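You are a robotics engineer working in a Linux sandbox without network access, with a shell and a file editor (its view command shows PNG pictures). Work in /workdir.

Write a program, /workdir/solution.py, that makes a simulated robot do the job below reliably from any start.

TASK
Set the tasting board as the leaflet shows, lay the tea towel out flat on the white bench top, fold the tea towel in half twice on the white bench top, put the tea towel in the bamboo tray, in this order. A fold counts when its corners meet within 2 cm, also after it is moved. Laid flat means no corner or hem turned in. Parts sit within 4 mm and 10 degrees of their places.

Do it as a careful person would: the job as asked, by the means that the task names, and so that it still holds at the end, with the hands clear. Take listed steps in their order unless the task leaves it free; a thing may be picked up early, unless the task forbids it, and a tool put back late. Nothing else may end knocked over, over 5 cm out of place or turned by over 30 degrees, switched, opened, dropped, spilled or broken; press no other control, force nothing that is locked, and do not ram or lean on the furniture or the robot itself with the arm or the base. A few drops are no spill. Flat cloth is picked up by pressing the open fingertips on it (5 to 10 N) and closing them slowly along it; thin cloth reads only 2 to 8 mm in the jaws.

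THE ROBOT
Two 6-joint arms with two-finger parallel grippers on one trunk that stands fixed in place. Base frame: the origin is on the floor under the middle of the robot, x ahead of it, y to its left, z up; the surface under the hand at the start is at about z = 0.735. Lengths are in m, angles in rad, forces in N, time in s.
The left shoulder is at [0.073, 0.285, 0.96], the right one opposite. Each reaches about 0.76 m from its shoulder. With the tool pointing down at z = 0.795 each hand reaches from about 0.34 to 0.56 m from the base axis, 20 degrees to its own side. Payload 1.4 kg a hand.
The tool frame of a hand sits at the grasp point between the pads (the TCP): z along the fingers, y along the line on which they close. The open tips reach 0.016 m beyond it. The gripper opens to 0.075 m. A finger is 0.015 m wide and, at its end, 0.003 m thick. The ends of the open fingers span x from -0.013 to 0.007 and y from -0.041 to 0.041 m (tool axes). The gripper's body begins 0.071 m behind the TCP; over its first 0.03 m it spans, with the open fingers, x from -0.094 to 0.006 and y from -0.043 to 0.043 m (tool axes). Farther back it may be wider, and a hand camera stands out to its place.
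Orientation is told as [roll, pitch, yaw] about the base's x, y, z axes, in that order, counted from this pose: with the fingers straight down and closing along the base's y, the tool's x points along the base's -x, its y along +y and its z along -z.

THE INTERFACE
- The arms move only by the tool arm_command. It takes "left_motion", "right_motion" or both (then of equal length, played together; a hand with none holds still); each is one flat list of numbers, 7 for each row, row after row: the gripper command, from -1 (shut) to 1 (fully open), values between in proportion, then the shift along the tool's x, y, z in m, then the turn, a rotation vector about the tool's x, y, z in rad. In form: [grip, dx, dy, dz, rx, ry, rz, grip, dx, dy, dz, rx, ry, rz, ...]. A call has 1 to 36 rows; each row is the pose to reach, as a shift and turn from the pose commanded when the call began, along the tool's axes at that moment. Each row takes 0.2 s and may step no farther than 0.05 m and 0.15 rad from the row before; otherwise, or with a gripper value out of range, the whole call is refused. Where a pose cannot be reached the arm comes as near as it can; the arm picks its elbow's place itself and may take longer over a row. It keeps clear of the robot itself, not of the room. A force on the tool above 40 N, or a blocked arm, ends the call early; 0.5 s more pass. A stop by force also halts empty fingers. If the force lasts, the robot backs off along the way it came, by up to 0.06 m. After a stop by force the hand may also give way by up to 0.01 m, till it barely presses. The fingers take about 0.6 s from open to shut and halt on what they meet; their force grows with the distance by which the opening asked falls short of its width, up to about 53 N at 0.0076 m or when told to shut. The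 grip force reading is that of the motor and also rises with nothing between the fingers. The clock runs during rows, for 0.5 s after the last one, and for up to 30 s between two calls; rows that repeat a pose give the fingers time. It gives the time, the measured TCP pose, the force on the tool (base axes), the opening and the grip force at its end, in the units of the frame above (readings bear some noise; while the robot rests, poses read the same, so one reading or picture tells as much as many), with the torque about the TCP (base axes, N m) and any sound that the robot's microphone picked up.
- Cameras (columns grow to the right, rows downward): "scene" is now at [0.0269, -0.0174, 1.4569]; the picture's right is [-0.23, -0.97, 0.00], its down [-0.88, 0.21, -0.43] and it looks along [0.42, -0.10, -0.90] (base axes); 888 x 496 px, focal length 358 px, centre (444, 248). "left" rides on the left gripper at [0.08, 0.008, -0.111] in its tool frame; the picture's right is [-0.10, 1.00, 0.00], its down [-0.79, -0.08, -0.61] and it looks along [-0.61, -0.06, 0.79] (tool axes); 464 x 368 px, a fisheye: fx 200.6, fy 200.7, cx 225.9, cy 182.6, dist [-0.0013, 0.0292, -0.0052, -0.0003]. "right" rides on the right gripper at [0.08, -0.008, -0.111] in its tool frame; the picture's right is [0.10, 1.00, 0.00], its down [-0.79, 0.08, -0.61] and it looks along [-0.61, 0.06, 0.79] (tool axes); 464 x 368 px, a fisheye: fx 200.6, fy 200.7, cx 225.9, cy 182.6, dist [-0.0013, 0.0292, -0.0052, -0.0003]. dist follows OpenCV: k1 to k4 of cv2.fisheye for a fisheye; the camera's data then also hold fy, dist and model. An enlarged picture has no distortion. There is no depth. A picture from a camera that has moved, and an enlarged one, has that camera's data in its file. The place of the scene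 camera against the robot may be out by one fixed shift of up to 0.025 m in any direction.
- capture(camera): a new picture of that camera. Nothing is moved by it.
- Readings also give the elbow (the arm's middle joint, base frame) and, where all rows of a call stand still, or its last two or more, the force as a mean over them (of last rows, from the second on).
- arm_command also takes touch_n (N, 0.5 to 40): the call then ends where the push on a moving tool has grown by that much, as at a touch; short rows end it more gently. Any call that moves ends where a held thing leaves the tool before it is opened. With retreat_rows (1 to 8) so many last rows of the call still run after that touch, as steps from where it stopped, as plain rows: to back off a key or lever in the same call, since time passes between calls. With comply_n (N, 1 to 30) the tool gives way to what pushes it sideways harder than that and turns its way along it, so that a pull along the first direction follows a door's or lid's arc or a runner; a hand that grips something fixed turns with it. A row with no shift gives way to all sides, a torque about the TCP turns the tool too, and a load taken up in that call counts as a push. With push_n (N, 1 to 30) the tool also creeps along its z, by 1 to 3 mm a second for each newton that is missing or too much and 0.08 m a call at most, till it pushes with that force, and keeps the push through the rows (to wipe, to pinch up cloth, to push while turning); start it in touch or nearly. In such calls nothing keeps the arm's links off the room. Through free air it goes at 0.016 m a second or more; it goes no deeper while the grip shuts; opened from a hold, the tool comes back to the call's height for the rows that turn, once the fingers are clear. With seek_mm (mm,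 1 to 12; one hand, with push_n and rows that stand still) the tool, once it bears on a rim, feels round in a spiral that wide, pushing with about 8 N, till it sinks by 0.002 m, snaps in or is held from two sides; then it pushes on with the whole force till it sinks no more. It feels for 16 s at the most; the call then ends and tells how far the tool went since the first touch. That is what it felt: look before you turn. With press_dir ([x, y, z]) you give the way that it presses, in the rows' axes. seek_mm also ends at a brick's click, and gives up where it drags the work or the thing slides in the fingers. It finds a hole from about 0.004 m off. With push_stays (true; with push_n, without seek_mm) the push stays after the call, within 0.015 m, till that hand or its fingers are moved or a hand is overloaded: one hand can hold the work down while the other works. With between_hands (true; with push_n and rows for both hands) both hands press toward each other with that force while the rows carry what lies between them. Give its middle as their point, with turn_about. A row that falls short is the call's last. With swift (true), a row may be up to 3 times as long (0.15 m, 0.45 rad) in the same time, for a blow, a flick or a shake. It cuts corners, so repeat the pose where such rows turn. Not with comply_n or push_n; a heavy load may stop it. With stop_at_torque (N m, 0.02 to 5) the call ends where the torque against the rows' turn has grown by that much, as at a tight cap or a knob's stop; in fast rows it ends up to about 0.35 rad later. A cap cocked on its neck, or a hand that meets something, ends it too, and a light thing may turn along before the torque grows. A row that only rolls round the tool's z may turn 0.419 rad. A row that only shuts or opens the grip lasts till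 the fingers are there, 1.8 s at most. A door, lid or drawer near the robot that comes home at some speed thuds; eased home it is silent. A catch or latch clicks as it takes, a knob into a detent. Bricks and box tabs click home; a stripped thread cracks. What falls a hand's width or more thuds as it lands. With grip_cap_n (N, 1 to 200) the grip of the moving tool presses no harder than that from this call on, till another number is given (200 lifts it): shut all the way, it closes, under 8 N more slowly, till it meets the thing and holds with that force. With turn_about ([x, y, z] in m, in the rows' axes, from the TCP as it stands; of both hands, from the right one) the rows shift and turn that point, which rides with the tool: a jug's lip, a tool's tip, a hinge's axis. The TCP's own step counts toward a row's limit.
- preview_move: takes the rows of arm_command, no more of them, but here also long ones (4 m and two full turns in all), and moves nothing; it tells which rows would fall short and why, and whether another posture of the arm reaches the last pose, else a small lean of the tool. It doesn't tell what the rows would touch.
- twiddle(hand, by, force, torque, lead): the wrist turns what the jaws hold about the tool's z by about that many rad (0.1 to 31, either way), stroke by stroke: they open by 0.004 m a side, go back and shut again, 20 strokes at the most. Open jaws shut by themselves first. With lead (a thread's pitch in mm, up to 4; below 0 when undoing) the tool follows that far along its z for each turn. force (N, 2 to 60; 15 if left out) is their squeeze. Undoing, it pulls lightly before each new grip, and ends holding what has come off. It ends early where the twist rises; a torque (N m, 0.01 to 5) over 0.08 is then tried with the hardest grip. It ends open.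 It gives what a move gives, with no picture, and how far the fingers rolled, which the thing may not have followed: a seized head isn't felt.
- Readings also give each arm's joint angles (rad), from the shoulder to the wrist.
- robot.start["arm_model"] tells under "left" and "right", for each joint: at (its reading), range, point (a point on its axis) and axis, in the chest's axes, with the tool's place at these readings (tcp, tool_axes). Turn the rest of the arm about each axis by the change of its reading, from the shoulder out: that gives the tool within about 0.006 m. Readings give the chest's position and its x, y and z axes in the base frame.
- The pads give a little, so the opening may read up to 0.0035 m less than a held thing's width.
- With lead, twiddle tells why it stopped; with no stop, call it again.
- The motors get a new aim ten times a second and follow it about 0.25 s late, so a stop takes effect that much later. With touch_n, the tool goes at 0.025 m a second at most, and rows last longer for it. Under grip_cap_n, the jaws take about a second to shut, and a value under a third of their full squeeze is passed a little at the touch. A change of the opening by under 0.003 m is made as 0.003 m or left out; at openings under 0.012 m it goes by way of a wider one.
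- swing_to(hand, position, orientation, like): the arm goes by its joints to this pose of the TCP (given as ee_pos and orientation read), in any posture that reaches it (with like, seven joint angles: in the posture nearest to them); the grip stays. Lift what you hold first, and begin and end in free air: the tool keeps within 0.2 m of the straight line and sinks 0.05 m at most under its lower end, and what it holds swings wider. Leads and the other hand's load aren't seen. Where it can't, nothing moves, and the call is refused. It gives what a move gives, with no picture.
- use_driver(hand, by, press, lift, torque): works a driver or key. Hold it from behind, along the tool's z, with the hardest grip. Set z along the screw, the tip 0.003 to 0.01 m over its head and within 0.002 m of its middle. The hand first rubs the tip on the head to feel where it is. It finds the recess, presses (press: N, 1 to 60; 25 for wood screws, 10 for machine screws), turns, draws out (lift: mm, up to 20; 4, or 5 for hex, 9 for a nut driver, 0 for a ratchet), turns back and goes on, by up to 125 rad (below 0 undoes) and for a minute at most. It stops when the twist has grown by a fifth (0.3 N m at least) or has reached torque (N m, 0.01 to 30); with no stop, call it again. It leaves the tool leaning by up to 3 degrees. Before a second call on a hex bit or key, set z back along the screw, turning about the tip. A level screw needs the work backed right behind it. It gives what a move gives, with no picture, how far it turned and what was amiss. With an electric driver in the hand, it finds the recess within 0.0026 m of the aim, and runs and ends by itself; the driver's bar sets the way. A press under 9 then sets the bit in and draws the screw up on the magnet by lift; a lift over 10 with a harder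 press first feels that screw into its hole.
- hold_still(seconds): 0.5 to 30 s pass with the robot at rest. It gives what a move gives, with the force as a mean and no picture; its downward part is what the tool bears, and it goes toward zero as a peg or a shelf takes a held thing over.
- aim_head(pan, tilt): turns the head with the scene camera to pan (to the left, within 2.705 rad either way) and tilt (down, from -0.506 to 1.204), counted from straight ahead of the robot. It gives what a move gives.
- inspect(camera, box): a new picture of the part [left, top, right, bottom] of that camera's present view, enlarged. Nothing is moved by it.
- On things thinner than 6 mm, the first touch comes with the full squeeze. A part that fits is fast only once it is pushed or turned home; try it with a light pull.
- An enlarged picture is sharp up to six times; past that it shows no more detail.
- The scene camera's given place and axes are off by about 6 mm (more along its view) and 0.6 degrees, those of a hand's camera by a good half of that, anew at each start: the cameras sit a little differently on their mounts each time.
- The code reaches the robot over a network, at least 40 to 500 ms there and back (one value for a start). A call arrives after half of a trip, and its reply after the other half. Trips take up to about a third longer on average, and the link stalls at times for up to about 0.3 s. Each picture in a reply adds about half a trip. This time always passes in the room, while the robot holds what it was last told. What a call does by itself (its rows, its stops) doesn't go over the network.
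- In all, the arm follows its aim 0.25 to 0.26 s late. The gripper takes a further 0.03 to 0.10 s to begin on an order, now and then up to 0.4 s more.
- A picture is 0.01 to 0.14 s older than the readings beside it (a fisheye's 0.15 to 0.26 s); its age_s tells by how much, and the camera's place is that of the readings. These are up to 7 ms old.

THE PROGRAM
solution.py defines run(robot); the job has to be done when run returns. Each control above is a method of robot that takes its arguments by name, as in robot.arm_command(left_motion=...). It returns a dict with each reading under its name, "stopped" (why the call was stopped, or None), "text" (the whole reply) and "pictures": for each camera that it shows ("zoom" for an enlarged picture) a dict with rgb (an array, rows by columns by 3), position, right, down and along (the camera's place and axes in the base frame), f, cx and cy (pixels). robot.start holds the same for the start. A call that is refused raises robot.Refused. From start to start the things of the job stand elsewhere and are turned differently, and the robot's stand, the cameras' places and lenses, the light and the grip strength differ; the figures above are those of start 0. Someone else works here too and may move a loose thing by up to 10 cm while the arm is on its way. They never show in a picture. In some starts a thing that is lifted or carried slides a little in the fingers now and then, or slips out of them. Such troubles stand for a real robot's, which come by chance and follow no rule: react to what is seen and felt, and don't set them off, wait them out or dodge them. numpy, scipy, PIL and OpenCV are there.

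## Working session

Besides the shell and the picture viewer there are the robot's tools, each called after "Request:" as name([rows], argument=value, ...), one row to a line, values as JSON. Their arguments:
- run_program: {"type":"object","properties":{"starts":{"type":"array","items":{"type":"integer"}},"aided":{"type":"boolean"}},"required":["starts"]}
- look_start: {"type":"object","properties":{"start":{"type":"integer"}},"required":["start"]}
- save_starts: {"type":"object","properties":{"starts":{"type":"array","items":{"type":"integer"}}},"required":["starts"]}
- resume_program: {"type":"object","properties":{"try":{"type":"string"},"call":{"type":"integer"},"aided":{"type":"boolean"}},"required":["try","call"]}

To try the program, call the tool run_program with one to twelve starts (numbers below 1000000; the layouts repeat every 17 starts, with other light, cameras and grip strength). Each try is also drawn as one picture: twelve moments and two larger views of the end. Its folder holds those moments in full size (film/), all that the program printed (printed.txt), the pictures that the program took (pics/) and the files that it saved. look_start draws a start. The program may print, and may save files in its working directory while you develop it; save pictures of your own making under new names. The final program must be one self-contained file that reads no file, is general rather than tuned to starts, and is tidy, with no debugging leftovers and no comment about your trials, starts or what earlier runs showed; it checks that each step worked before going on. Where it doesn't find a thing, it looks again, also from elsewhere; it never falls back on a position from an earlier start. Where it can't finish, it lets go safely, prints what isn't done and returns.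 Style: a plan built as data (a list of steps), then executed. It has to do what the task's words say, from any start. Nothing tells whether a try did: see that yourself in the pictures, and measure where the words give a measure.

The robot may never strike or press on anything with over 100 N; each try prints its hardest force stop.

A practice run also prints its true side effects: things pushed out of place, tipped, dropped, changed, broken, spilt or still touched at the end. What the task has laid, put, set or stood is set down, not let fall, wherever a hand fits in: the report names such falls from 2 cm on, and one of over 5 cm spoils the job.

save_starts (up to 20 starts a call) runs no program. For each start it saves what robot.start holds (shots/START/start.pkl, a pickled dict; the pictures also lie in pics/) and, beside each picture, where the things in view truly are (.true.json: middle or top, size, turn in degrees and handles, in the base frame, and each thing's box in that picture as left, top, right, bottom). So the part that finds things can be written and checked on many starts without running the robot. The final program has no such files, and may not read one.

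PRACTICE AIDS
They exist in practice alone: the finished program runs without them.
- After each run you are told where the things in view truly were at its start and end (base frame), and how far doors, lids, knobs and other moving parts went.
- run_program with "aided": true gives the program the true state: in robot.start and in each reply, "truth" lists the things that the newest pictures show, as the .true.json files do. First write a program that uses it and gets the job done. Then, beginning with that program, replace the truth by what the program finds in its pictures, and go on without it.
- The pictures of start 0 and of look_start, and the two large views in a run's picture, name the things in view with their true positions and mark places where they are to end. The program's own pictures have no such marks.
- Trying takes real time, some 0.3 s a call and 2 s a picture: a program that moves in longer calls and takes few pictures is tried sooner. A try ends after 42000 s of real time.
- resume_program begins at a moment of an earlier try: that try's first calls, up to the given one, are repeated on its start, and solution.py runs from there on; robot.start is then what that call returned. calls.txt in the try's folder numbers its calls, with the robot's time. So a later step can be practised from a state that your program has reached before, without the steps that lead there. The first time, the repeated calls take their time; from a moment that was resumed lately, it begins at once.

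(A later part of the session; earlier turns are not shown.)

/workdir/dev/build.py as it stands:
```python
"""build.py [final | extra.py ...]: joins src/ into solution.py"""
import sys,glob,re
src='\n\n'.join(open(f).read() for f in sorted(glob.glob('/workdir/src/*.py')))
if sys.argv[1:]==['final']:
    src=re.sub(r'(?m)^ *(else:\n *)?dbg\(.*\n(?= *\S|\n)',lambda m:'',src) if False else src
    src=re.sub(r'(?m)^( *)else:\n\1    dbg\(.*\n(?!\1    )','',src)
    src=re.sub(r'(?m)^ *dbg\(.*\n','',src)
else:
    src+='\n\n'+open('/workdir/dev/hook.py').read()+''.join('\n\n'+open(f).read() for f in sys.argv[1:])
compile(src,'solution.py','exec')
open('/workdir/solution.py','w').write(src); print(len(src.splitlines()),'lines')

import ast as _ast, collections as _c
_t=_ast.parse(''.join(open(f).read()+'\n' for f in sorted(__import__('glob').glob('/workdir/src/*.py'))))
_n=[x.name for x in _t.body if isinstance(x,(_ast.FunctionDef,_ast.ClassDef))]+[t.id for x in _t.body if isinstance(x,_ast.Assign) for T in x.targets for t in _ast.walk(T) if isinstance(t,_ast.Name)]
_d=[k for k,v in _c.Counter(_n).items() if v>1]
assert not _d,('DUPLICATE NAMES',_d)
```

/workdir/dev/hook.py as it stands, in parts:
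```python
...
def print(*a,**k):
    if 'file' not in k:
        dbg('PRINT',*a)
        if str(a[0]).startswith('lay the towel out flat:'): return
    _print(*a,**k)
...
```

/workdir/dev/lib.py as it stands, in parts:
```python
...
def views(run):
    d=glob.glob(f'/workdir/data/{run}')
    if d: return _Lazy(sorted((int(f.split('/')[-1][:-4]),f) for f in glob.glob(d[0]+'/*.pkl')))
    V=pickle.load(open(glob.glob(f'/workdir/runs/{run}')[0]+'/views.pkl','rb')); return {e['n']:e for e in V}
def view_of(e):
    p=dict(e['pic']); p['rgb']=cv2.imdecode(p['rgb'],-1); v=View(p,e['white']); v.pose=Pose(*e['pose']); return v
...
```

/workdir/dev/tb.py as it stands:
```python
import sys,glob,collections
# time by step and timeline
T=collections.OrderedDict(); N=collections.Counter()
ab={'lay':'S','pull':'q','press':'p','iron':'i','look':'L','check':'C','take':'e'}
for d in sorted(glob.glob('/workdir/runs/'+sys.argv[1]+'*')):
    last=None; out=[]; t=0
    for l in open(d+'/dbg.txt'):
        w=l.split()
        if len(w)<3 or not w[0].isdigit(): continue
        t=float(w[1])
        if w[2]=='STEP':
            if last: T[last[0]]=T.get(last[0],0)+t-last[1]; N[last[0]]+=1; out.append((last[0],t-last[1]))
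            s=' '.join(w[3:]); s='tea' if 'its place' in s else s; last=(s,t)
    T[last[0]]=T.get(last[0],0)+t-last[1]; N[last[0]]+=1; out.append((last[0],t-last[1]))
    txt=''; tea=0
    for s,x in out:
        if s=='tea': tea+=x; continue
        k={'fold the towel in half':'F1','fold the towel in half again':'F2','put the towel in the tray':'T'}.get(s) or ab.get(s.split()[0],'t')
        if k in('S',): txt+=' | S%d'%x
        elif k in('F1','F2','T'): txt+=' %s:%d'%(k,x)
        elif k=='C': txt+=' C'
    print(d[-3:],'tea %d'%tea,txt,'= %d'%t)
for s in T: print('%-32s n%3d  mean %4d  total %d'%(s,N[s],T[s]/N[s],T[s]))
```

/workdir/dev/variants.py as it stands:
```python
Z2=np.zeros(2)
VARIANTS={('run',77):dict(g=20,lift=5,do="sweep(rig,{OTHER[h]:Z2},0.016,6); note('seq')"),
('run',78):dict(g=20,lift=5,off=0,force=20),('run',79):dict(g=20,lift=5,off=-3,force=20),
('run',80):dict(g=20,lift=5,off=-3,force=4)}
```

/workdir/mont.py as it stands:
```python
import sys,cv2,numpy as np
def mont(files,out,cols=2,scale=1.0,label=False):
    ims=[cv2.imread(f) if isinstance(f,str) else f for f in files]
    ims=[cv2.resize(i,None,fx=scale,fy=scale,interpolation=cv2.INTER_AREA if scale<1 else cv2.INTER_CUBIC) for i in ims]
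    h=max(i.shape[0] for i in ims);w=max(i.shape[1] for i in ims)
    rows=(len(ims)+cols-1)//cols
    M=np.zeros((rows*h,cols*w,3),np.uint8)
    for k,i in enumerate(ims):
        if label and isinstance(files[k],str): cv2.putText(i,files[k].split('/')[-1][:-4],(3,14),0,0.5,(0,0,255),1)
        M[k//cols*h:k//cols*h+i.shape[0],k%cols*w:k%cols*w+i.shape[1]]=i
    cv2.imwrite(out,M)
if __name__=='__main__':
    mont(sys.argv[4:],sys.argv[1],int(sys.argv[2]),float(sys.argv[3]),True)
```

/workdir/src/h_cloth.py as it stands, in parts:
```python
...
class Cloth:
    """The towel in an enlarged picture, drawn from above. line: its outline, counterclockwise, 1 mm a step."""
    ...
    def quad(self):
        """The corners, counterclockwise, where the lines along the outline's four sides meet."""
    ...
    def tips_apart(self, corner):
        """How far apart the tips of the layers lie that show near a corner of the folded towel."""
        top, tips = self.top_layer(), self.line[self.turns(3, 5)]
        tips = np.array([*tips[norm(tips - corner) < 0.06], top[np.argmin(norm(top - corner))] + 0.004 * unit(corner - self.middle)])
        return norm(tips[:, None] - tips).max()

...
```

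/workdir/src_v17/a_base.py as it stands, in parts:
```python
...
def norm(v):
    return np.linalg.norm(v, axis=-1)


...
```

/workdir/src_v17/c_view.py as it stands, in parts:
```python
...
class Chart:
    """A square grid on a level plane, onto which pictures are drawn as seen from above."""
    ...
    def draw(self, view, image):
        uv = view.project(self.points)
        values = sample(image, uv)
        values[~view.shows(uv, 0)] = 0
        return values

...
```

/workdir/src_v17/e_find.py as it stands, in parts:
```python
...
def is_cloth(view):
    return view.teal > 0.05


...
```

```bash
cd /workdir/dev; cat > q1.py <<'E'
from lib import *
V=views('072_start270')
class J: pass
for n in (689,783,1172,1241,2634):
    e=V[n]; v=view_of(e)
    t=[x for x in e['truth'] if x['name']=='tea towel'][0]
    C=np.array(t['own_corners'])
    ch=Chart(np.array(t['centre'][:2]),0.15,0.004); m=ch.draw(v,is_cloth(v))>0.5
    c=Cloth(v,ch.points[m],0.739); q=c.quad()
    k=np.argmin(norm(q-C.mean(0)[:2]))
    print(n,e['cam'],round(c.tips_apart(q[k])*1e3),(np.sort(norm(C[:,None]-C)[np.triu_indices(4,1)])*1000).round())
E
python3 q1.py
echo "VARIANTS={('run',81):dict(limit=6000,spare=1200)}" > variants.py; python3 build.py x2.py; cp -r ../src ../src_v18
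```

```text
689 scene 31 [ 3. 10. 13. 18. 26. 29.]
783 scene 29 [ 3. 10. 13. 18. 27. 29.]
1172 scene 14 [13. 13. 15. 15. 15. 26.]
1241 scene 16 [ 7.  9.  9. 11. 16. 18.]
2634 scene 11 [ 4.  6.  7. 10. 11. 13.]
3174 lines
```

Request:
run_program(starts=[274,275,276,277,278,279,281,282,283,284,285,286], aided=true)

```text
start 274: the program ran to its end; ended at 2997 s after 1801 calls; force stops 1, the hardest at 44 N; side effects: none; picture: runs/081_start274/film.png
truly, at the start (base frame, m): tasting board middle [0.577, -0.36, 0.743], turned -93.0 degrees; clay teapot middle [0.409, -0.286, 0.759], turned -109.0 degrees; teapot lid middle [0.44, -0.147, 0.748], turned -139.0 degrees; tasting cup middle [0.323, -0.537, 0.752], turned 159.0 degrees; tasting cup middle [0.362, -0.068, 0.752], turned 98.0 degrees; tasting cup middle [0.331, -0.423, 0.752], turned 111.0 degrees; tea towel middle [0.494, 0.007, 0.749], its own corners [[0.49, 0.129, 0.736], [0.442, 0.027, 0.736], [0.551, -0.079, 0.736], [0.539, 0.075, 0.736]], 31% lying open; white bench top top [0.62, -0.01, 0.735], turned -90.0 degrees; bamboo tray top [0.46, 0.325, 0.739], turned -90.0 degrees; bamboo tray middle [0.46, 0.325, 0.746], turned -90.0 degrees
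truly, at the end (base frame, m): tasting board middle [0.576, -0.361, 0.743], turned -94.0 degrees; clay teapot middle [0.611, -0.365, 0.769], turned -98.0 degrees; teapot lid middle [0.611, -0.363, 0.799], turned -161.0 degrees; tasting cup middle [0.535, -0.358, 0.762], turned 86.0 degrees; tasting cup middle [0.532, -0.426, 0.762], turned -56.0 degrees; tasting cup middle [0.541, -0.292, 0.762], turned -143.0 degrees; tea towel middle [0.459, 0.009, 0.742], its own corners [[0.508, 0.094, 0.736], [0.523, 0.065, 0.736], [0.537, 0.068, 0.739], [0.531, 0.068, 0.74]], 26% lying open; white bench top top [0.62, -0.01, 0.735], turned -90.0 degrees; bamboo tray top [0.46, 0.325, 0.739], turned -90.0 degrees
pull_sq  0.97 [1, 1, 1, 3, 0] n813 t2007
fold_on  0.5 [3 7] n866 t2225
fold_ag  0.27 [18 21 33] n1040 t2882
check that the corners meet: the corners of the folded towel don't meet well
pull_sq  0.95 [1, 1, 7, 4, 0] n1505 t4843
fold_on  0.49 [ 5 11] n1556 t4978
fold_ag  0.27 [32 36 39] n1712 t5478
check that the corners meet: the corners of the folded towel don't meet well
real 5613 clock 2995.1 calls 1749

start 275: the program ran to its end; ended at 3301 s after 2421 calls; force stops 1, the hardest at 42 N; side effects: none; picture: runs/081_start275/film.png
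truly, at the start (base frame, m): tasting board middle [0.556, -0.256, 0.743], turned -97.0 degrees; clay teapot middle [0.399, -0.103, 0.759], turned -90.0 degrees; teapot lid middle [0.383, -0.39, 0.748], turned -79.0 degrees; tasting cup middle [0.397, -0.281, 0.752], turned -70.0 degrees; tasting cup middle [0.313, -0.231, 0.752], turned -104.0 degrees; tasting cup middle [0.338, -0.504, 0.752], turned 117.0 degrees; tea towel middle [0.555, 0.071, 0.749], its own corners [[0.573, 0.199, 0.736], [0.509, 0.095, 0.736], [0.577, -0.025, 0.736], [0.617, 0.094, 0.736]], 35% lying open; white bench top top [0.62, 0.04, 0.735], turned -90.0 degrees; bamboo tray top [0.46, 0.375, 0.739], turned -90.0 degrees; bamboo tray middle [0.46, 0.375, 0.746], turned -90.0 degrees
truly, at the end (base frame, m): tasting board middle [0.556, -0.256, 0.743], turned -97.0 degrees; clay teapot middle [0.593, -0.261, 0.769], turned -96.0 degrees; teapot lid middle [0.594, -0.261, 0.799], turned -56.0 degrees; tasting cup middle [0.525, -0.186, 0.762], turned -58.0 degrees; tasting cup middle [0.516, -0.251, 0.762], turned 130.0 degrees; tasting cup middle [0.51, -0.318, 0.762], turned 110.0 degrees; tea towel middle [0.484, 0.07, 0.737], its own corners [[0.56, -0.069, 0.737], [0.557, -0.07, 0.736], [0.539, 0.215, 0.739], [0.541, 0.219, 0.74]], 50% lying open; white bench top top [0.62, 0.04, 0.735], turned -90.0 degrees; bamboo tray top [0.46, 0.375, 0.739], turned -90.0 degrees
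pull_sq  0.98 [2, 4, 3, 6, 9] n856 t1970
fold_on  0.51 [ 9 14] n903 t2115
fold_ag  0.26 [14 16 17] n1074 t2680
check the towel in the tray: the towel had to be moved off the tray's rim
check_t  0.26 [ 6  7 10] n1180 t2966
pull_sq  0.99 [1, 2, 3, 1, 5] n2201 t5794
fold_on  0.51 [2 4] n2243 t5915
time up in turn the towel lengthwise 0
real 6223 clock 3300.5 calls 2355

start 276: the program ran to its end; ended at 3164 s after 2361 calls; force stops 0; side effects: none; picture: runs/081_start276/film.png
truly, at the start (base frame, m): tasting board middle [0.51, -0.305, 0.743], turned -103.0 degrees; clay teapot middle [0.367, -0.268, 0.759], turned -95.0 degrees; teapot lid middle [0.352, -0.449, 0.748], turned -165.0 degrees; tasting cup middle [0.278, -0.165, 0.752], turned 171.0 degrees; tasting cup middle [0.276, -0.255, 0.752], turned -40.0 degrees; tasting cup middle [0.267, -0.462, 0.752], turned -27.0 degrees; tea towel middle [0.461, -0.006, 0.75], its own corners [[0.495, 0.115, 0.736], [0.422, 0.025, 0.736], [0.474, -0.104, 0.736], [0.529, 0.009, 0.736]], 31% lying open; white bench top top [0.57, -0.01, 0.735], turned -90.0 degrees; bamboo tray top [0.41, 0.325, 0.739], turned -90.0 degrees; bamboo tray middle [0.41, 0.325, 0.746], turned -90.0 degrees
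truly, at the end (base frame, m): tasting board middle [0.51, -0.305, 0.743], turned -103.0 degrees; clay teapot middle [0.545, -0.315, 0.769], turned -103.0 degrees; teapot lid middle [0.547, -0.313, 0.799], turned -38.0 degrees; tasting cup middle [0.471, -0.296, 0.762], turned -123.0 degrees; tasting cup middle [0.486, -0.23, 0.762], turned -42.0 degrees; tasting cup middle [0.456, -0.362, 0.762], turned -40.0 degrees; tea towel middle [0.456, -0.018, 0.742], its own corners [[0.493, -0.111, 0.743], [0.519, -0.083, 0.738], [0.518, -0.086, 0.736], [0.512, -0.088, 0.736]], 27% lying open; white bench top top [0.57, -0.01, 0.735], turned -90.0 degrees; bamboo tray top [0.41, 0.325, 0.739], turned -90.0 degrees
pull_sq  0.97 [4, 9, 9, 1, 4] n871 t1861
fold_on  0.5 [ 7 11] n917 t1981
fold_ag  0.27 [14 21 22] n1083 t2630
put the towel in the tray: the fingers didn't get round the folded towel
put the towel in the tray: the fingers didn't get round the folded towel
put the towel in the tray: the fingers didn't get round the folded towel
put the towel in the tray: the fingers didn't get round the folded towel
pull_sq  0.95 [13, 7, 1, 1, 10] n2062 t5171
fold_on  0.51 [12 21] n2108 t5322
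fold_ag  0.26 [33 40 41] n2268 t5807
check that the corners meet: the corners of the folded towel don't meet well
real 5905 clock 3163.2 calls 2303

start 277: the program ran to its end; ended at 2463 s after 1909 calls; force stops 1, the hardest at 40 N; side effects: none; picture: runs/081_start277/film.png
truly, at the start (base frame, m): tasting board middle [0.454, -0.219, 0.743], turned -92.0 degrees; clay teapot middle [0.318, -0.077, 0.759], turned 92.0 degrees; teapot lid middle [0.326, -0.301, 0.748], turned -109.0 degrees; tasting cup middle [0.21, -0.14, 0.752], turned -38.0 degrees; tasting cup middle [0.381, -0.417, 0.752], turned 83.0 degrees; tasting cup middle [0.228, -0.303, 0.752], turned -11.0 degrees; tea towel middle [0.467, 0.081, 0.751], its own corners [[0.465, 0.196, 0.736], [0.42, 0.104, 0.736], [0.512, -0.022, 0.736], [0.537, 0.136, 0.736]], 30% lying open; white bench top top [0.52, 0.09, 0.735], turned -90.0 degrees; bamboo tray top [0.36, 0.425, 0.739], turned -90.0 degrees; bamboo tray middle [0.36, 0.425, 0.746], turned -90.0 degrees; dosing cup middle [0.37, -0.75, 0.754], turned -90.0 degrees; dosing cup middle [0.44, -0.76, 0.754], turned -90.0 degrees; dosing cup middle [0.51, -0.76, 0.754], turned -90.0 degrees; dosing cup middle [0.365, -0.82, 0.754], turned -90.0 degrees; dosing cup middle [0.58, -0.76, 0.754], turned -90.0 degrees
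truly, at the end (base frame, m): tasting board middle [0.454, -0.219, 0.743], turned -92.0 degrees; clay teapot middle [0.49, -0.22, 0.769], turned -91.0 degrees; teapot lid middle [0.491, -0.219, 0.799], turned -101.0 degrees; tasting cup middle [0.416, -0.15, 0.762], turned -20.0 degrees; tasting cup middle [0.414, -0.217, 0.762], turned -149.0 degrees; tasting cup middle [0.412, -0.284, 0.762], turned -92.0 degrees; tea towel middle [0.383, 0.438, 0.744], its own corners [[0.312, 0.374, 0.741], [0.316, 0.372, 0.741], [0.32, 0.366, 0.741], [0.318, 0.374, 0.745]], 25% lying open; white bench top top [0.52, 0.09, 0.735], turned -90.0 degrees; bamboo tray top [0.36, 0.425, 0.739], turned -90.0 degrees; bamboo tray middle [0.36, 0.425, 0.746], turned -90.0 degrees; dosing cup middle [0.37, -0.75, 0.754], turned -90.0 degrees
pull_sq  0.93 [1, 1, 1, 1, 24] n610 t1084
fold_on  0.5 [ 4 10] n651 t1207
fold_ag  0.26 [11 12 13] n820 t1686
check_t  0.25 [10 11 13] n912 t1958
pull_sq  0.97 [2, 3, 1, 6, 3] n1112 t2645
fold_on  0.51 [2 5] n1155 t2761
fold_ag  0.27 [18 22 24] n1323 t3276
check that the corners meet: the corners of the folded towel don't meet well
pull_sq  1.0 [1, 1, 2, 11, 12] n1545 t3931
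fold_on  0.51 [ 4 18] n1597 t4066
fold_ag  0.26 [ 9 13 16] n1778 t4612
check the towel in the tray: the corners of the towel in the tray don't meet
check_t FAILED 0.25 [ 7  9 11] n1864 t4861
real 4861 clock 2462.5 calls 1864

start 278: the program ran to its end; ended at 3001 s after 2168 calls; force stops 0; side effects: none; picture: runs/081_start278/film.png
truly, at the start (base frame, m): tasting board middle [0.563, -0.323, 0.743], turned -97.0 degrees; clay teapot middle [0.423, -0.266, 0.759], turned -94.0 degrees; teapot lid middle [0.359, -0.389, 0.748], turned -101.0 degrees; tasting cup middle [0.399, -0.083, 0.752], turned -21.0 degrees; tasting cup middle [0.474, -0.497, 0.752], turned 151.0 degrees; tasting cup middle [0.323, -0.502, 0.752], turned -160.0 degrees; tea towel middle [0.54, -0.087, 0.751], its own corners [[0.554, 0.031, 0.736], [0.495, -0.063, 0.736], [0.579, -0.19, 0.736], [0.593, -0.04, 0.736]], 31% lying open; white bench top top [0.62, -0.06, 0.735], turned -90.0 degrees; bamboo tray top [0.46, 0.275, 0.739], turned -90.0 degrees; bamboo tray middle [0.46, 0.275, 0.746], turned -90.0 degrees
truly, at the end (base frame, m): tasting board middle [0.563, -0.323, 0.743], turned -97.0 degrees; clay teapot middle [0.601, -0.329, 0.769], turned -97.0 degrees; teapot lid middle [0.599, -0.328, 0.799], turned -87.0 degrees; tasting cup middle [0.531, -0.253, 0.762], turned 128.0 degrees; tasting cup middle [0.523, -0.317, 0.762], turned 114.0 degrees; tasting cup middle [0.516, -0.384, 0.762], turned -167.0 degrees; tea towel middle [0.466, 0.276, 0.743], its own corners [[0.532, 0.207, 0.74], [0.527, 0.205, 0.742], [0.531, 0.206, 0.742], [0.53, 0.208, 0.75]], 27% lying open; white bench top top [0.62, -0.06, 0.735], turned -90.0 degrees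; bamboo tray top [0.46, 0.275, 0.739], turned -90.0 degrees
put the cup 1 in its place: the hand's camera doesn't show the board or the tray clearly
put the cup 1 in its place: the hand's camera doesn't show the board or the tray clearly
put the cup 1 in its place: the hand's camera doesn't show the board or the tray clearly
pull_sq  0.96 [3, 6, 8, 5, 3] n977 t1988
fold_on  0.5 [14 30] n1018 t2110
fold the towel in half again: the fingers didn't get a good hold of the towel
fold the towel in half again: the towel had to be moved within reach
fold the towel in half again: the fingers didn't get a good hold of the towel
fold_ag FAILED 0.49 [10 37] n1242 t2884
pull_sq  0.98 [3, 10, 7, 13, 20] n1807 t4705
fold_on  0.52 [ 9 19] n1846 t4814
fold_ag  0.26 [ 8  9 11] n2018 t5368
check_t  0.27 [ 8  9 10] n2114 t5633
real 5635 clock 3000.1 calls 2116

start 279: the program ran to its end; ended at 7 s after 10 calls; force stops 0; side effects: none; picture: runs/081_start279/film.png
truly, at the start (base frame, m): tasting board middle [0.464, -0.47, 0.743], turned -76.0 degrees; clay teapot middle [0.354, -0.272, 0.759], turned -110.0 degrees; teapot lid middle [0.306, -0.45, 0.748], turned 131.0 degrees; tasting cup middle [0.225, -0.311, 0.752], turned 73.0 degrees; tasting cup middle [0.226, -0.413, 0.752], turned -117.0 degrees; tasting cup middle [0.227, -0.514, 0.752], turned -15.0 degrees; tea towel middle [0.388, -0.131, 0.75], its own corners [[0.363, -0.009, 0.736], [0.356, -0.121, 0.736], [0.439, -0.196, 0.736], [0.44, -0.088, 0.736]], 33% lying open; white bench top top [0.52, -0.06, 0.735], turned -90.0 degrees; bamboo tray top [0.36, 0.275, 0.739], turned -90.0 degrees; bamboo tray middle [0.36, 0.275, 0.746], turned -90.0 degrees; dosing cup middle [0.37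, -0.9, 0.754], turned -90.0 degrees; dosing cup middle [0.44, -0.91, 0.754], turned -90.0 degrees; dosing cup middle [0.365, -0.97, 0.754], turned -90.0 degrees
truly, at the end (base frame, m): tasting board middle [0.464, -0.47, 0.743], turned -76.0 degrees; clay teapot middle [0.354, -0.272, 0.759], turned -110.0 degrees; teapot lid middle [0.306, -0.45, 0.748], turned 131.0 degrees; tasting cup middle [0.225, -0.311, 0.752], turned 73.0 degrees; tasting cup middle [0.226, -0.413, 0.752], turned -117.0 degrees; tasting cup middle [0.227, -0.514, 0.752], turned -15.0 degrees; tea towel middle [0.388, -0.131, 0.75], its own corners [[0.363, -0.009, 0.736], [0.356, -0.121, 0.736], [0.439, -0.196, 0.736], [0.44, -0.088, 0.736]], 33% lying open; white bench top top [0.52, -0.06, 0.735], turned -90.0 degrees; bamboo tray top [0.36, 0.275, 0.739], turned -90.0 degrees
look the bench over: the scene camera sees the bench too nearly edge-on to work by
look the bench over: the scene camera sees the bench too nearly edge-on to work by
look the bench over: the scene camera sees the bench too nearly edge-on to work by
real 2 clock 5.3 calls 4

start 281: the program ran to its end; ended at 2546 s after 1877 calls; force stops 2, the hardest at 43 N; side effects: none; picture: runs/081_start281/film.png
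truly, at the start (base frame, m): tasting board middle [0.511, -0.416, 0.743], turned -90.0 degrees; clay teapot middle [0.342, -0.342, 0.759], turned 160.0 degrees; teapot lid middle [0.354, -0.444, 0.748], turned -91.0 degrees; tasting cup middle [0.337, -0.575, 0.752], turned -89.0 degrees; tasting cup middle [0.309, -0.197, 0.752], turned 34.0 degrees; tasting cup middle [0.272, -0.455, 0.752], turned -127.0 degrees; tea towel middle [0.492, -0.01, 0.75], its own corners [[0.468, 0.111, 0.736], [0.445, 0.009, 0.736], [0.549, -0.079, 0.736], [0.535, 0.061, 0.736]], 31% lying open; white bench top top [0.57, -0.06, 0.735], turned -90.0 degrees; bamboo tray top [0.41, 0.275, 0.739], turned -90.0 degrees; bamboo tray middle [0.41, 0.275, 0.746], turned -90.0 degrees; leaflet middle [0.751, -0.299, 0.868], turned -80.0 degrees
truly, at the end (base frame, m): tasting board middle [0.511, -0.416, 0.743], turned -90.0 degrees; clay teapot middle [0.548, -0.418, 0.769], turned -90.0 degrees; teapot lid middle [0.549, -0.417, 0.799], turned -162.0 degrees; tasting cup middle [0.471, -0.483, 0.762], turned -83.0 degrees; tasting cup middle [0.472, -0.349, 0.762], turned 34.0 degrees; tasting cup middle [0.471, -0.416, 0.762], turned 142.0 degrees; tea towel middle [0.45, -0.069, 0.741], its own corners [[0.495, -0.153, 0.743], [0.512, -0.112, 0.744], [0.524, -0.124, 0.74], [0.519, -0.129, 0.751]], 27% lying open; white bench top top [0.57, -0.06, 0.735], turned -90.0 degrees; bamboo tray top [0.41, 0.275, 0.739], turned -90.0 degrees
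pull_sq  0.96 [1, 12, 14, 11, 8] n717 t1382
fold_on  0.51 [20 20] n761 t1493
fold the towel in half again: the fingers didn't get a good hold of the towel
fold the towel in half again: the fingers didn't get a good hold of the towel
fold_ag  0.27 [34 41 53] n994 t2316
check that the corners meet: the corners of the folded towel don't meet well
pull_sq  0.97 [1, 12, 11, 9, 12] n1484 t4098
fold_on  0.5 [11 30] n1529 t4242
fold the towel in half again: the fingers didn't get a good hold of the towel
fold the towel in half again: the fingers didn't get a good hold of the towel
fold_ag  0.27 [28 33 45] n1787 t5005
check that the corners meet: the corners of the folded towel don't meet well
real 5121 clock 2545.8 calls 1829

start 282: the program ran to its end; ended at 3094 s after 1756 calls; force stops 2, the hardest at 42 N; side effects: none; picture: runs/081_start282/film.png
truly, at the start (base frame, m): tasting board middle [0.477, -0.236, 0.743], turned -99.0 degrees; clay teapot middle [0.327, -0.193, 0.759], turned -92.0 degrees; teapot lid middle [0.239, -0.316, 0.748], turned 21.0 degrees; tasting cup middle [0.242, -0.056, 0.752], turned 104.0 degrees; tasting cup middle [0.327, -0.492, 0.752], turned -169.0 degrees; tasting cup middle [0.228, -0.466, 0.752], turned 19.0 degrees; tea towel middle [0.439, 0.057, 0.751], its own corners [[0.431, 0.173, 0.736], [0.421, 0.066, 0.736], [0.491, -0.022, 0.736], [0.488, 0.104, 0.736]], 30% lying open; white bench top top [0.52, 0.04, 0.735], turned -90.0 degrees; bamboo tray top [0.36, 0.375, 0.739], turned -90.0 degrees; bamboo tray middle [0.36, 0.375, 0.746], turned -90.0 degrees; dosing cup middle [0.37, -0.8, 0.754], turned -90.0 degrees
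truly, at the end (base frame, m): tasting board middle [0.477, -0.236, 0.743], turned -99.0 degrees; clay teapot middle [0.513, -0.244, 0.769], turned -100.0 degrees; teapot lid middle [0.514, -0.242, 0.799], turned 23.0 degrees; tasting cup middle [0.45, -0.164, 0.762], turned 75.0 degrees; tasting cup middle [0.438, -0.231, 0.762], turned -38.0 degrees; tasting cup middle [0.425, -0.297, 0.762], turned 20.0 degrees; tea towel middle [0.458, 0.057, 0.742], its own corners [[0.407, -0.01, 0.738], [0.42, -0.048, 0.736], [0.35, 0.124, 0.737], [0.571, 0.216, 0.739]], 61% lying open; white bench top top [0.52, 0.04, 0.735], turned -90.0 degrees; bamboo tray top [0.36, 0.375, 0.739], turned -90.0 degrees; bamboo tray middle [0.36, 0.375, 0.746], turned -90.0 degrees; dosing cup middle [0.37, -0.8, 0.754], turned -90.0 degrees
pull_sq  0.95 [3, 1, 1, 9, 1] n484 t1119
fold_on  0.5 [ 8 14] n528 t1266
fold_ag  0.28 [18 26 31] n690 t1840
check that the corners meet: the corners of the folded towel don't meet well
pull_sq  0.98 [1, 11, 1, 5, 6] n1166 t3695
fold_on  0.51 [ 3 12] n1210 t3853
fold_ag  0.26 [16 19 26] n1367 t4443
check that the corners meet: the corners of the folded towel don't meet well
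time up in lay the towel out flat 9
real 6109 clock 3091.6 calls 1701

start 283: the program ran to its end; ended at 3168 s after 2093 calls; force stops 0; side effects: none; picture: runs/081_start283/film.png
truly, at the start (base frame, m): tasting board middle [0.561, -0.282, 0.743], turned 75.0 degrees; clay teapot middle [0.396, -0.295, 0.759], turned -88.0 degrees; teapot lid middle [0.477, -0.469, 0.748], turned -117.0 degrees; tasting cup middle [0.311, -0.306, 0.752], turned 6.0 degrees; tasting cup middle [0.36, -0.142, 0.752], turned 50.0 degrees; tasting cup middle [0.314, -0.404, 0.752], turned 152.0 degrees; tea towel middle [0.496, 0.007, 0.751], its own corners [[0.495, 0.127, 0.736], [0.472, 0.019, 0.736], [0.547, -0.096, 0.736], [0.538, 0.072, 0.736]], 30% lying open; white bench top top [0.62, -0.01, 0.735], turned -90.0 degrees; bamboo tray top [0.46, 0.325, 0.739], turned -90.0 degrees; bamboo tray middle [0.46, 0.325, 0.746], turned -90.0 degrees
truly, at the end (base frame, m): tasting board middle [0.561, -0.282, 0.743], turned 75.0 degrees; clay teapot middle [0.527, -0.273, 0.769], turned 75.0 degrees; teapot lid middle [0.528, -0.275, 0.799], turned -132.0 degrees; tasting cup middle [0.617, -0.23, 0.762], turned 156.0 degrees; tasting cup middle [0.6, -0.293, 0.762], turned 44.0 degrees; tasting cup middle [0.583, -0.357, 0.762], turned 177.0 degrees; tea towel middle [0.494, 0.026, 0.739], its own corners [[0.564, 0.17, 0.736], [0.558, 0.163, 0.751], [0.561, -0.122, 0.736], [0.549, -0.117, 0.736]], 50% lying open; white bench top top [0.62, -0.01, 0.735], turned -90.0 degrees; bamboo tray top [0.46, 0.325, 0.739], turned -90.0 degrees
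put the cup 3 in its place: the hand's camera doesn't show the board or the tray clearly
put the cup 3 in its place: the hand's camera doesn't show the board or the tray clearly
pull_sq  0.96 [1, 5, 13, 1, 0] n587 t985
fold_on  0.52 [16 37] n629 t1130
fold_ag  0.28 [26 37 49] n792 t1637
check that the corners meet: the corners of the folded towel don't meet well
pull_sq  0.97 [11, 10, 1, 7, 1] n1206 t3155
fold_on  0.49 [ 8 12] n1247 t3260
fold_ag  0.28 [37 40 42] n1427 t3821
check that the corners meet: the corners of the folded towel don't meet well
pull_sq  0.97 [2, 14, 1, 2, 13] n1999 t5890
fold_on  0.5 [13 18] n2038 t6032
time up in press the crease flat 0
real 6034 clock 3165.2 calls 2041

start 284: the program ran to its end; ended at 2983 s after 1939 calls; force stops 0; side effects: none; picture: runs/081_start284/film.png
truly, at the start (base frame, m): tasting board middle [0.466, -0.393, 0.743], turned -95.0 degrees; clay teapot middle [0.318, -0.397, 0.759], turned -105.0 degrees; teapot lid middle [0.228, -0.42, 0.748], turned -41.0 degrees; tasting cup middle [0.294, -0.249, 0.752], turned -87.0 degrees; tasting cup middle [0.256, -0.523, 0.752], turned -70.0 degrees; tasting cup middle [0.333, -0.171, 0.752], turned -93.0 degrees; tea towel middle [0.457, -0.053, 0.75], its own corners [[0.47, 0.049, 0.736], [0.441, -0.038, 0.736], [0.502, -0.148, 0.736], [0.488, 0.008, 0.74]], 28% lying open; white bench top top [0.52, -0.06, 0.735], turned -90.0 degrees; bamboo tray top [0.36, 0.275, 0.739], turned -90.0 degrees; bamboo tray middle [0.36, 0.275, 0.746], turned -90.0 degrees; leaflet middle [0.733, -0.359, 0.868], turned -93.0 degrees
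truly, at the end (base frame, m): tasting board middle [0.466, -0.393, 0.743], turned -95.0 degrees; clay teapot middle [0.5, -0.397, 0.769], turned -95.0 degrees; teapot lid middle [0.501, -0.395, 0.799], turned -117.0 degrees; tasting cup middle [0.433, -0.322, 0.762], turned -92.0 degrees; tasting cup middle [0.425, -0.389, 0.762], turned -145.0 degrees; tasting cup middle [0.421, -0.455, 0.762], turned -158.0 degrees; tea towel middle [0.368, 0.276, 0.743], its own corners [[0.44, 0.21, 0.745], [0.433, 0.207, 0.744], [0.438, 0.21, 0.741], [0.439, 0.213, 0.755]], 26% lying open; white bench top top [0.52, -0.06, 0.735], turned -90.0 degrees; bamboo tray top [0.36, 0.275, 0.739], turned -90.0 degrees
put the teapot in its place: the hand's camera doesn't show the teapot clearly
pull_sq  0.95 [1, 1, 1, 3, 8] n998 t2510
fold_on  0.5 [ 8 13] n1044 t2679
fold_ag  0.27 [20 27 30] n1205 t3206
check the towel in the tray: the corners of the towel in the tray don't meet
check_t FAILED 0.26 [18 28 29] n1291 t3449
pull_sq  0.97 [2, 6, 1, 9, 1] n1602 t4516
fold_on  0.51 [10 12] n1641 t4647
fold_ag  0.26 [13 13 14] n1802 t5169
check_t  0.26 [10 14 14] n1888 t5415
real 5416 clock 2981.3 calls 1890

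start 285: the program ran to its end; ended at 2636 s after 1825 calls; force stops 0; side effects: none; picture: runs/081_start285/film.png
truly, at the start (base frame, m): tasting board middle [0.572, -0.409, 0.743], turned -86.0 degrees; clay teapot middle [0.427, -0.339, 0.759], turned -73.0 degrees; teapot lid middle [0.442, -0.463, 0.748], turned -80.0 degrees; tasting cup middle [0.347, -0.443, 0.752], turned 82.0 degrees; tasting cup middle [0.413, -0.109, 0.752], turned 161.0 degrees; tasting cup middle [0.43, -0.556, 0.752], turned -171.0 degrees; tea towel middle [0.486, -0.088, 0.75], its own corners [[0.458, 0.034, 0.736], [0.443, -0.075, 0.736], [0.553, -0.178, 0.736], [0.517, -0.034, 0.736]], 31% lying open; white bench top top [0.62, -0.06, 0.735], turned -90.0 degrees; bamboo tray top [0.46, 0.275, 0.739], turned -90.0 degrees; bamboo tray middle [0.46, 0.275, 0.746], turned -90.0 degrees
truly, at the end (base frame, m): tasting board middle [0.572, -0.409, 0.743], turned -86.0 degrees; clay teapot middle [0.609, -0.408, 0.769], turned -87.0 degrees; teapot lid middle [0.61, -0.408, 0.799], turned -76.0 degrees; tasting cup middle [0.527, -0.345, 0.762], turned 135.0 degrees; tasting cup middle [0.535, -0.478, 0.762], turned 34.0 degrees; tasting cup middle [0.533, -0.412, 0.762], turned 93.0 degrees; tea towel middle [0.495, -0.053, 0.74], its own corners [[0.58, -0.094, 0.74], [0.572, -0.097, 0.74], [0.558, -0.125, 0.736], [0.571, -0.112, 0.736]], 28% lying open; white bench top top [0.62, -0.06, 0.735], turned -90.0 degrees; bamboo tray top [0.46, 0.275, 0.739], turned -90.0 degrees
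pull_sq  0.99 [11, 6, 9, 1, 1] n580 t1191
fold_on  0.51 [ 9 10] n626 t1317
fold_ag  0.26 [14 14 21] n794 t1820
check that the corners meet: the corners of the folded towel don't meet well
pull_sq  0.96 [8, 1, 2, 14, 13] n1547 t4370
fold_on  0.5 [9 9] n1591 t4479
fold_ag  0.28 [21 32 38] n1771 t5049
iron the top corner: the corners of the folded towel don't meet
real 5051 clock 2633.8 calls 1774

start 286: the program ran to its end; ended at 2569 s after 1658 calls; force stops 1, the hardest at 45 N; side effects: none; picture: runs/081_start286/film.png
truly, at the start (base frame, m): tasting board middle [0.514, -0.411, 0.743], turned -87.0 degrees; clay teapot middle [0.366, -0.133, 0.759], turned 106.0 degrees; teapot lid middle [0.382, -0.469, 0.748], turned -164.0 degrees; tasting cup middle [0.366, -0.242, 0.752], turned -98.0 degrees; tasting cup middle [0.279, -0.293, 0.752], turned 46.0 degrees; tasting cup middle [0.383, -0.358, 0.752], turned 170.0 degrees; tea towel middle [0.512, -0.002, 0.751], its own corners [[0.503, 0.116, 0.736], [0.467, 0.011, 0.736], [0.57, -0.088, 0.736], [0.57, 0.045, 0.736]], 29% lying open; white bench top top [0.57, -0.01, 0.735], turned -90.0 degrees; bamboo tray top [0.41, 0.325, 0.739], turned -90.0 degrees; bamboo tray middle [0.41, 0.325, 0.746], turned -90.0 degrees
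truly, at the end (base frame, m): tasting board middle [0.514, -0.411, 0.743], turned -87.0 degrees; clay teapot middle [0.55, -0.411, 0.769], turned -87.0 degrees; teapot lid middle [0.549, -0.411, 0.799], turned 98.0 degrees; tasting cup middle [0.475, -0.414, 0.762], turned 125.0 degrees; tasting cup middle [0.477, -0.48, 0.762], turned -2.0 degrees; tasting cup middle [0.47, -0.346, 0.762], turned -157.0 degrees; tea towel middle [0.422, 0.317, 0.743], its own corners [[0.484, 0.241, 0.743], [0.489, 0.244, 0.743], [0.49, 0.247, 0.745], [0.494, 0.256, 0.74]], 26% lying open; white bench top top [0.57, -0.01, 0.735], turned -90.0 degrees; bamboo tray top [0.41, 0.325, 0.739], turned -90.0 degrees
pull_sq  1.0 [1, 1, 5, 5, 4] n656 t1573
fold_on  0.52 [5 6] n702 t1706
fold_ag  0.26 [26 37 39] n879 t2349
check that the corners meet: the corners of the folded towel don't meet well
pull_sq  0.98 [6, 2, 1, 1, 4] n1293 t3665
fold_on  0.51 [4 9] n1337 t3840
fold the towel in half again: the fingers didn't get a good hold of the towel
fold_ag  0.27 [21 22 26] n1533 t4554
check_t  0.26 [11 13 18] n1617 t4826
real 4828 clock 2566.9 calls 1619
```

```bash
cd /workdir/dev; grep -c BUG ../runs/081_*/dbg.txt | tr '\n' ' '; echo; python3 tb.py 081 | tail -30; grep -h "APART" -B3 ../runs/081_*/dbg.txt | grep -v "^--" | grep "APART\|TRUE look" | cut -c1-170
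```

```text
../runs/081_start274/dbg.txt:0 ../runs/081_start275/dbg.txt:0 ../runs/081_start276/dbg.txt:0 ../runs/081_start277/dbg.txt:0 ../runs/081_start278/dbg.txt:0 ../runs/081_start279/dbg.txt:0 ../runs/081_start281/dbg.txt:0 ../runs/081_start282/dbg.txt:0 ../runs/081_start283/dbg.txt:0 ../runs/081_start284/dbg.txt:0 ../runs/081_start285/dbg.txt:0 ../runs/081_start286/dbg.txt:0 
274 tea 343  | S943 F1:83 F2:81 C | S797 F1:83 F2:74 C = 2995
275 tea 282  | S787 F1:67 F2:78 C T:36 C C | S1475 F1:58 = 3300
276 tea 237  | S854 F1:61 F2:81 C T:129 | S1164 F1:63 F2:60 C = 3163
277 tea 270  | S353 F1:58 F2:63 C T:35 C C | S264 F1:56 F2:80 C | S264 F1:66 F2:79 C T:35 C = 2462
278 tea 456  | S733 F1:58 F2:190 | S884 F1:55 F2:84 C T:37 C C = 3000
279 tea 0  = 5
281 tea 227  | S576 F1:60 F2:202 C | S664 F1:67 F2:213 C = 2545
282 tea 325  | S424 F1:80 F2:83 C | S782 F1:77 F2:83 C | S607 = 3091
283 tea 414  | S293 F1:70 F2:78 C | S637 F1:62 F2:96 C | S871 F1:65 = 3165
284 tea 271  | S1131 F1:75 F2:71 C T:40 C | S504 F1:61 F2:84 C T:39 C C = 2981
285 tea 264  | S442 F1:65 F2:72 C | S1158 F1:65 F2:78 = 2633
286 tea 304  | S636 F1:72 F2:91 C | S611 F1:74 F2:145 C T:42 C C = 2566
look the bench over              n 12  mean    5  total 69
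tea                              n 55  mean   61  total 3397
lay the towel out flat           n 25  mean  714  total 17863
pull the towel square            n 24  mean   17  total 419
fold the towel in half           n 24  mean   67  total 1614
press the crease flat            n 24  mean   38  total 930
iron the corners                 n 23  mean   97  total 2245
turn the towel lengthwise        n 23  mean   60  total 1399
fold the towel in half again     n 22  mean   98  total 2175
iron the top corner              n 21  mean   45  total 945
check that the corners meet      n 20  mean    6  total 130
turn the towel to the tray       n  8  mean   33  total 266
put the towel in the tray        n  8  mean   49  total 396
check the towel in the tray      n  7  mean    7  total 55
check the board                  n  5  mean    0  total 0
1077 1761.7 TRUE look 0.27 0.764 [[517, 80, 736], [528, 81, 736], [544, 62, 742], [530, 71, 736]]
1077 1761.7 APART 0.0231 [0.15  0.159 0.15  0.159]
1749 2995.1 TRUE look 0.26 0.765 [[508, 94, 736], [523, 65, 736], [537, 68, 739], [531, 68, 740]]
1749 2995.1 APART 0.0621 [0.169 0.152 0.169 0.152]
1111 1464.3 TRUE look 0.26 0.761 [[552, 127, 736], [537, 132, 736], [553, 132, 740], [550, 126, 738]]
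1111 1464.3 APART 0.0 [0.149 0.151 0.149 0.151]
1180 1562.0 TRUE look 0.26 0.761 [[549, 317, 740], [553, 323, 740], [552, 321, 744], [550, 327, 743]]
1180 1562.0 APART 0.0104 [0.158 0.156 0.158 0.156]
1118 1476.5 TRUE look 0.28 0.758 [[516, 75, 738], [527, 59, 740], [526, 59, 739], [517, 63, 738]]
1118 1476.5 APART 0.0117 [0.161 0.16  0.161 0.16 ]
2303 3163.2 TRUE look 0.27 0.769 [[493, -111, 743], [519, -83, 738], [518, -86, 736], [512, -88, 736]]
2303 3163.2 APART 0.0021 [0.158 0.169 0.158 0.169]
 865  995.5 TRUE look 0.25 0.764 [[527, 238, 736], [534, 229, 738], [534, 239, 740], [534, 244, 743]]
 865  995.5 APART 0.0015 [0.153 0.146 0.153 0.146]
 912 1066.4 TRUE look 0.25 0.76 [[447, 379, 740], [437, 374, 742], [447, 375, 744], [448, 377, 748]]
 912 1066.4 APART 0.0058 [0.16 0.15 0.16 0.15]
1360 1730.8 TRUE look 0.28 0.756 [[533, 242, 737], [529, 233, 736], [524, 257, 736], [539, 239, 739]]
1360 1730.8 APART 0.0198 [0.161 0.161 0.161 0.161]
1817 2390.7 TRUE look 0.25 0.755 [[516, 15, 736], [522, 20, 736], [526, 24, 737], [525, 22, 738]]
1817 2390.7 APART 0.0133 [0.151 0.148 0.151 0.148]
1864 2462.5 TRUE look 0.25 0.76 [[312, 374, 741], [316, 372, 741], [320, 366, 741], [318, 374, 745]]
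1864 2462.5 APART 0.052 [0.153 0.155 0.153 0.155]
2067 2926.8 TRUE look 0.26 0.75 [[525, 8, 736], [530, 4, 737], [530, 7, 738], [530, 11, 744]]
2067 2926.8 APART 0.002 [0.151 0.151 0.151 0.151]
2114 3000.1 TRUE look 0.27 0.754 [[532, 207, 740], [527, 205, 742], [531, 206, 742], [530, 208, 750]]
2114 3000.1 APART 0.0031 [0.154 0.153 0.154 0.153]
1046 1349.8 TRUE look 0.26 0.763 [[552, 12, 736], [505, 32, 736], [536, 36, 744], [521, 38, 736]]
1046 1349.8 APART 0.0281 [0.154 0.166 0.154 0.166]
1829 2545.8 TRUE look 0.27 0.759 [[495, -153, 743], [512, -112, 744], [524, -124, 740], [519, -129, 751]]
1829 2545.8 APART 0.0373 [0.155 0.162 0.155 0.162]
 725 1215.9 TRUE look 0.27 0.764 [[518, 177, 736], [524, 169, 736], [538, 162, 739], [524, 185, 744]]
 725 1215.9 APART 0.0278 [0.161 0.155 0.161 0.155]
1406 2484.2 TRUE look 0.27 0.76 [[521, 31, 741], [505, 17, 746], [514, 31, 737], [525, 37, 737]]
1406 2484.2 APART 0.0186 [0.159 0.159 0.159 0.159]
 827 1122.7 TRUE look 0.29 0.756 [[538, 64, 736], [549, 40, 736], [533, 88, 736], [547, 58, 741]]
 827 1122.7 APART 0.0346 [0.169 0.158 0.169 0.158]
1462 2186.7 TRUE look 0.28 0.758 [[555, -63, 736], [555, -54, 748], [531, -85, 756], [530, -87, 758]]
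1462 2186.7 APART 0.0396 [0.167 0.157 0.167 0.157]
1244 1868.4 TRUE look 0.27 0.761 [[527, 4, 736], [535, -3, 736], [539, 0, 737], [514, 23, 736]]
1244 1868.4 APART 0.0031 [0.158 0.159 0.158 0.159]
1291 1947.8 TRUE look 0.26 0.767 [[445, 217, 740], [437, 209, 740], [438, 207, 742], [451, 232, 748]]
1291 1947.8 APART 0.031 [0.153 0.16  0.153 0.16 ]
1839 2898.4 TRUE look 0.27 0.758 [[531, -10, 738], [532, -19, 737], [523, -11, 736], [531, -7, 747]]
1839 2898.4 APART 0.0028 [0.148 0.157 0.148 0.157]
1888 2981.3 TRUE look 0.26 0.758 [[440, 210, 745], [433, 207, 744], [438, 210, 741], [439, 213, 755]]
1888 2981.3 APART 0.0044 [0.15  0.158 0.15  0.158]
 834 1105.5 TRUE look 0.27 0.756 [[579, -122, 736], [580, -128, 744], [575, -116, 736], [581, -108, 736]]
 834 1105.5 APART 0.0199 [0.16  0.161 0.16  0.161]
 918 1383.7 TRUE look 0.27 0.765 [[526, -77, 736], [524, -74, 738], [494, -100, 742], [514, -77, 736]]
 918 1383.7 APART 0.037 [0.148 0.165 0.148 0.165]
1570 2485.1 TRUE look 0.27 0.751 [[530, 72, 738], [527, 77, 738], [524, 80, 739], [507, 83, 736]]
1570 2485.1 APART 0.0 [0.154 0.152 0.154 0.152]
1617 2566.9 TRUE look 0.26 0.754 [[484, 241, 743], [489, 244, 743], [490, 247, 745], [494, 256, 740]]
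1617 2566.9 APART 0.0122 [0.157 0.154 0.157 0.154]
```

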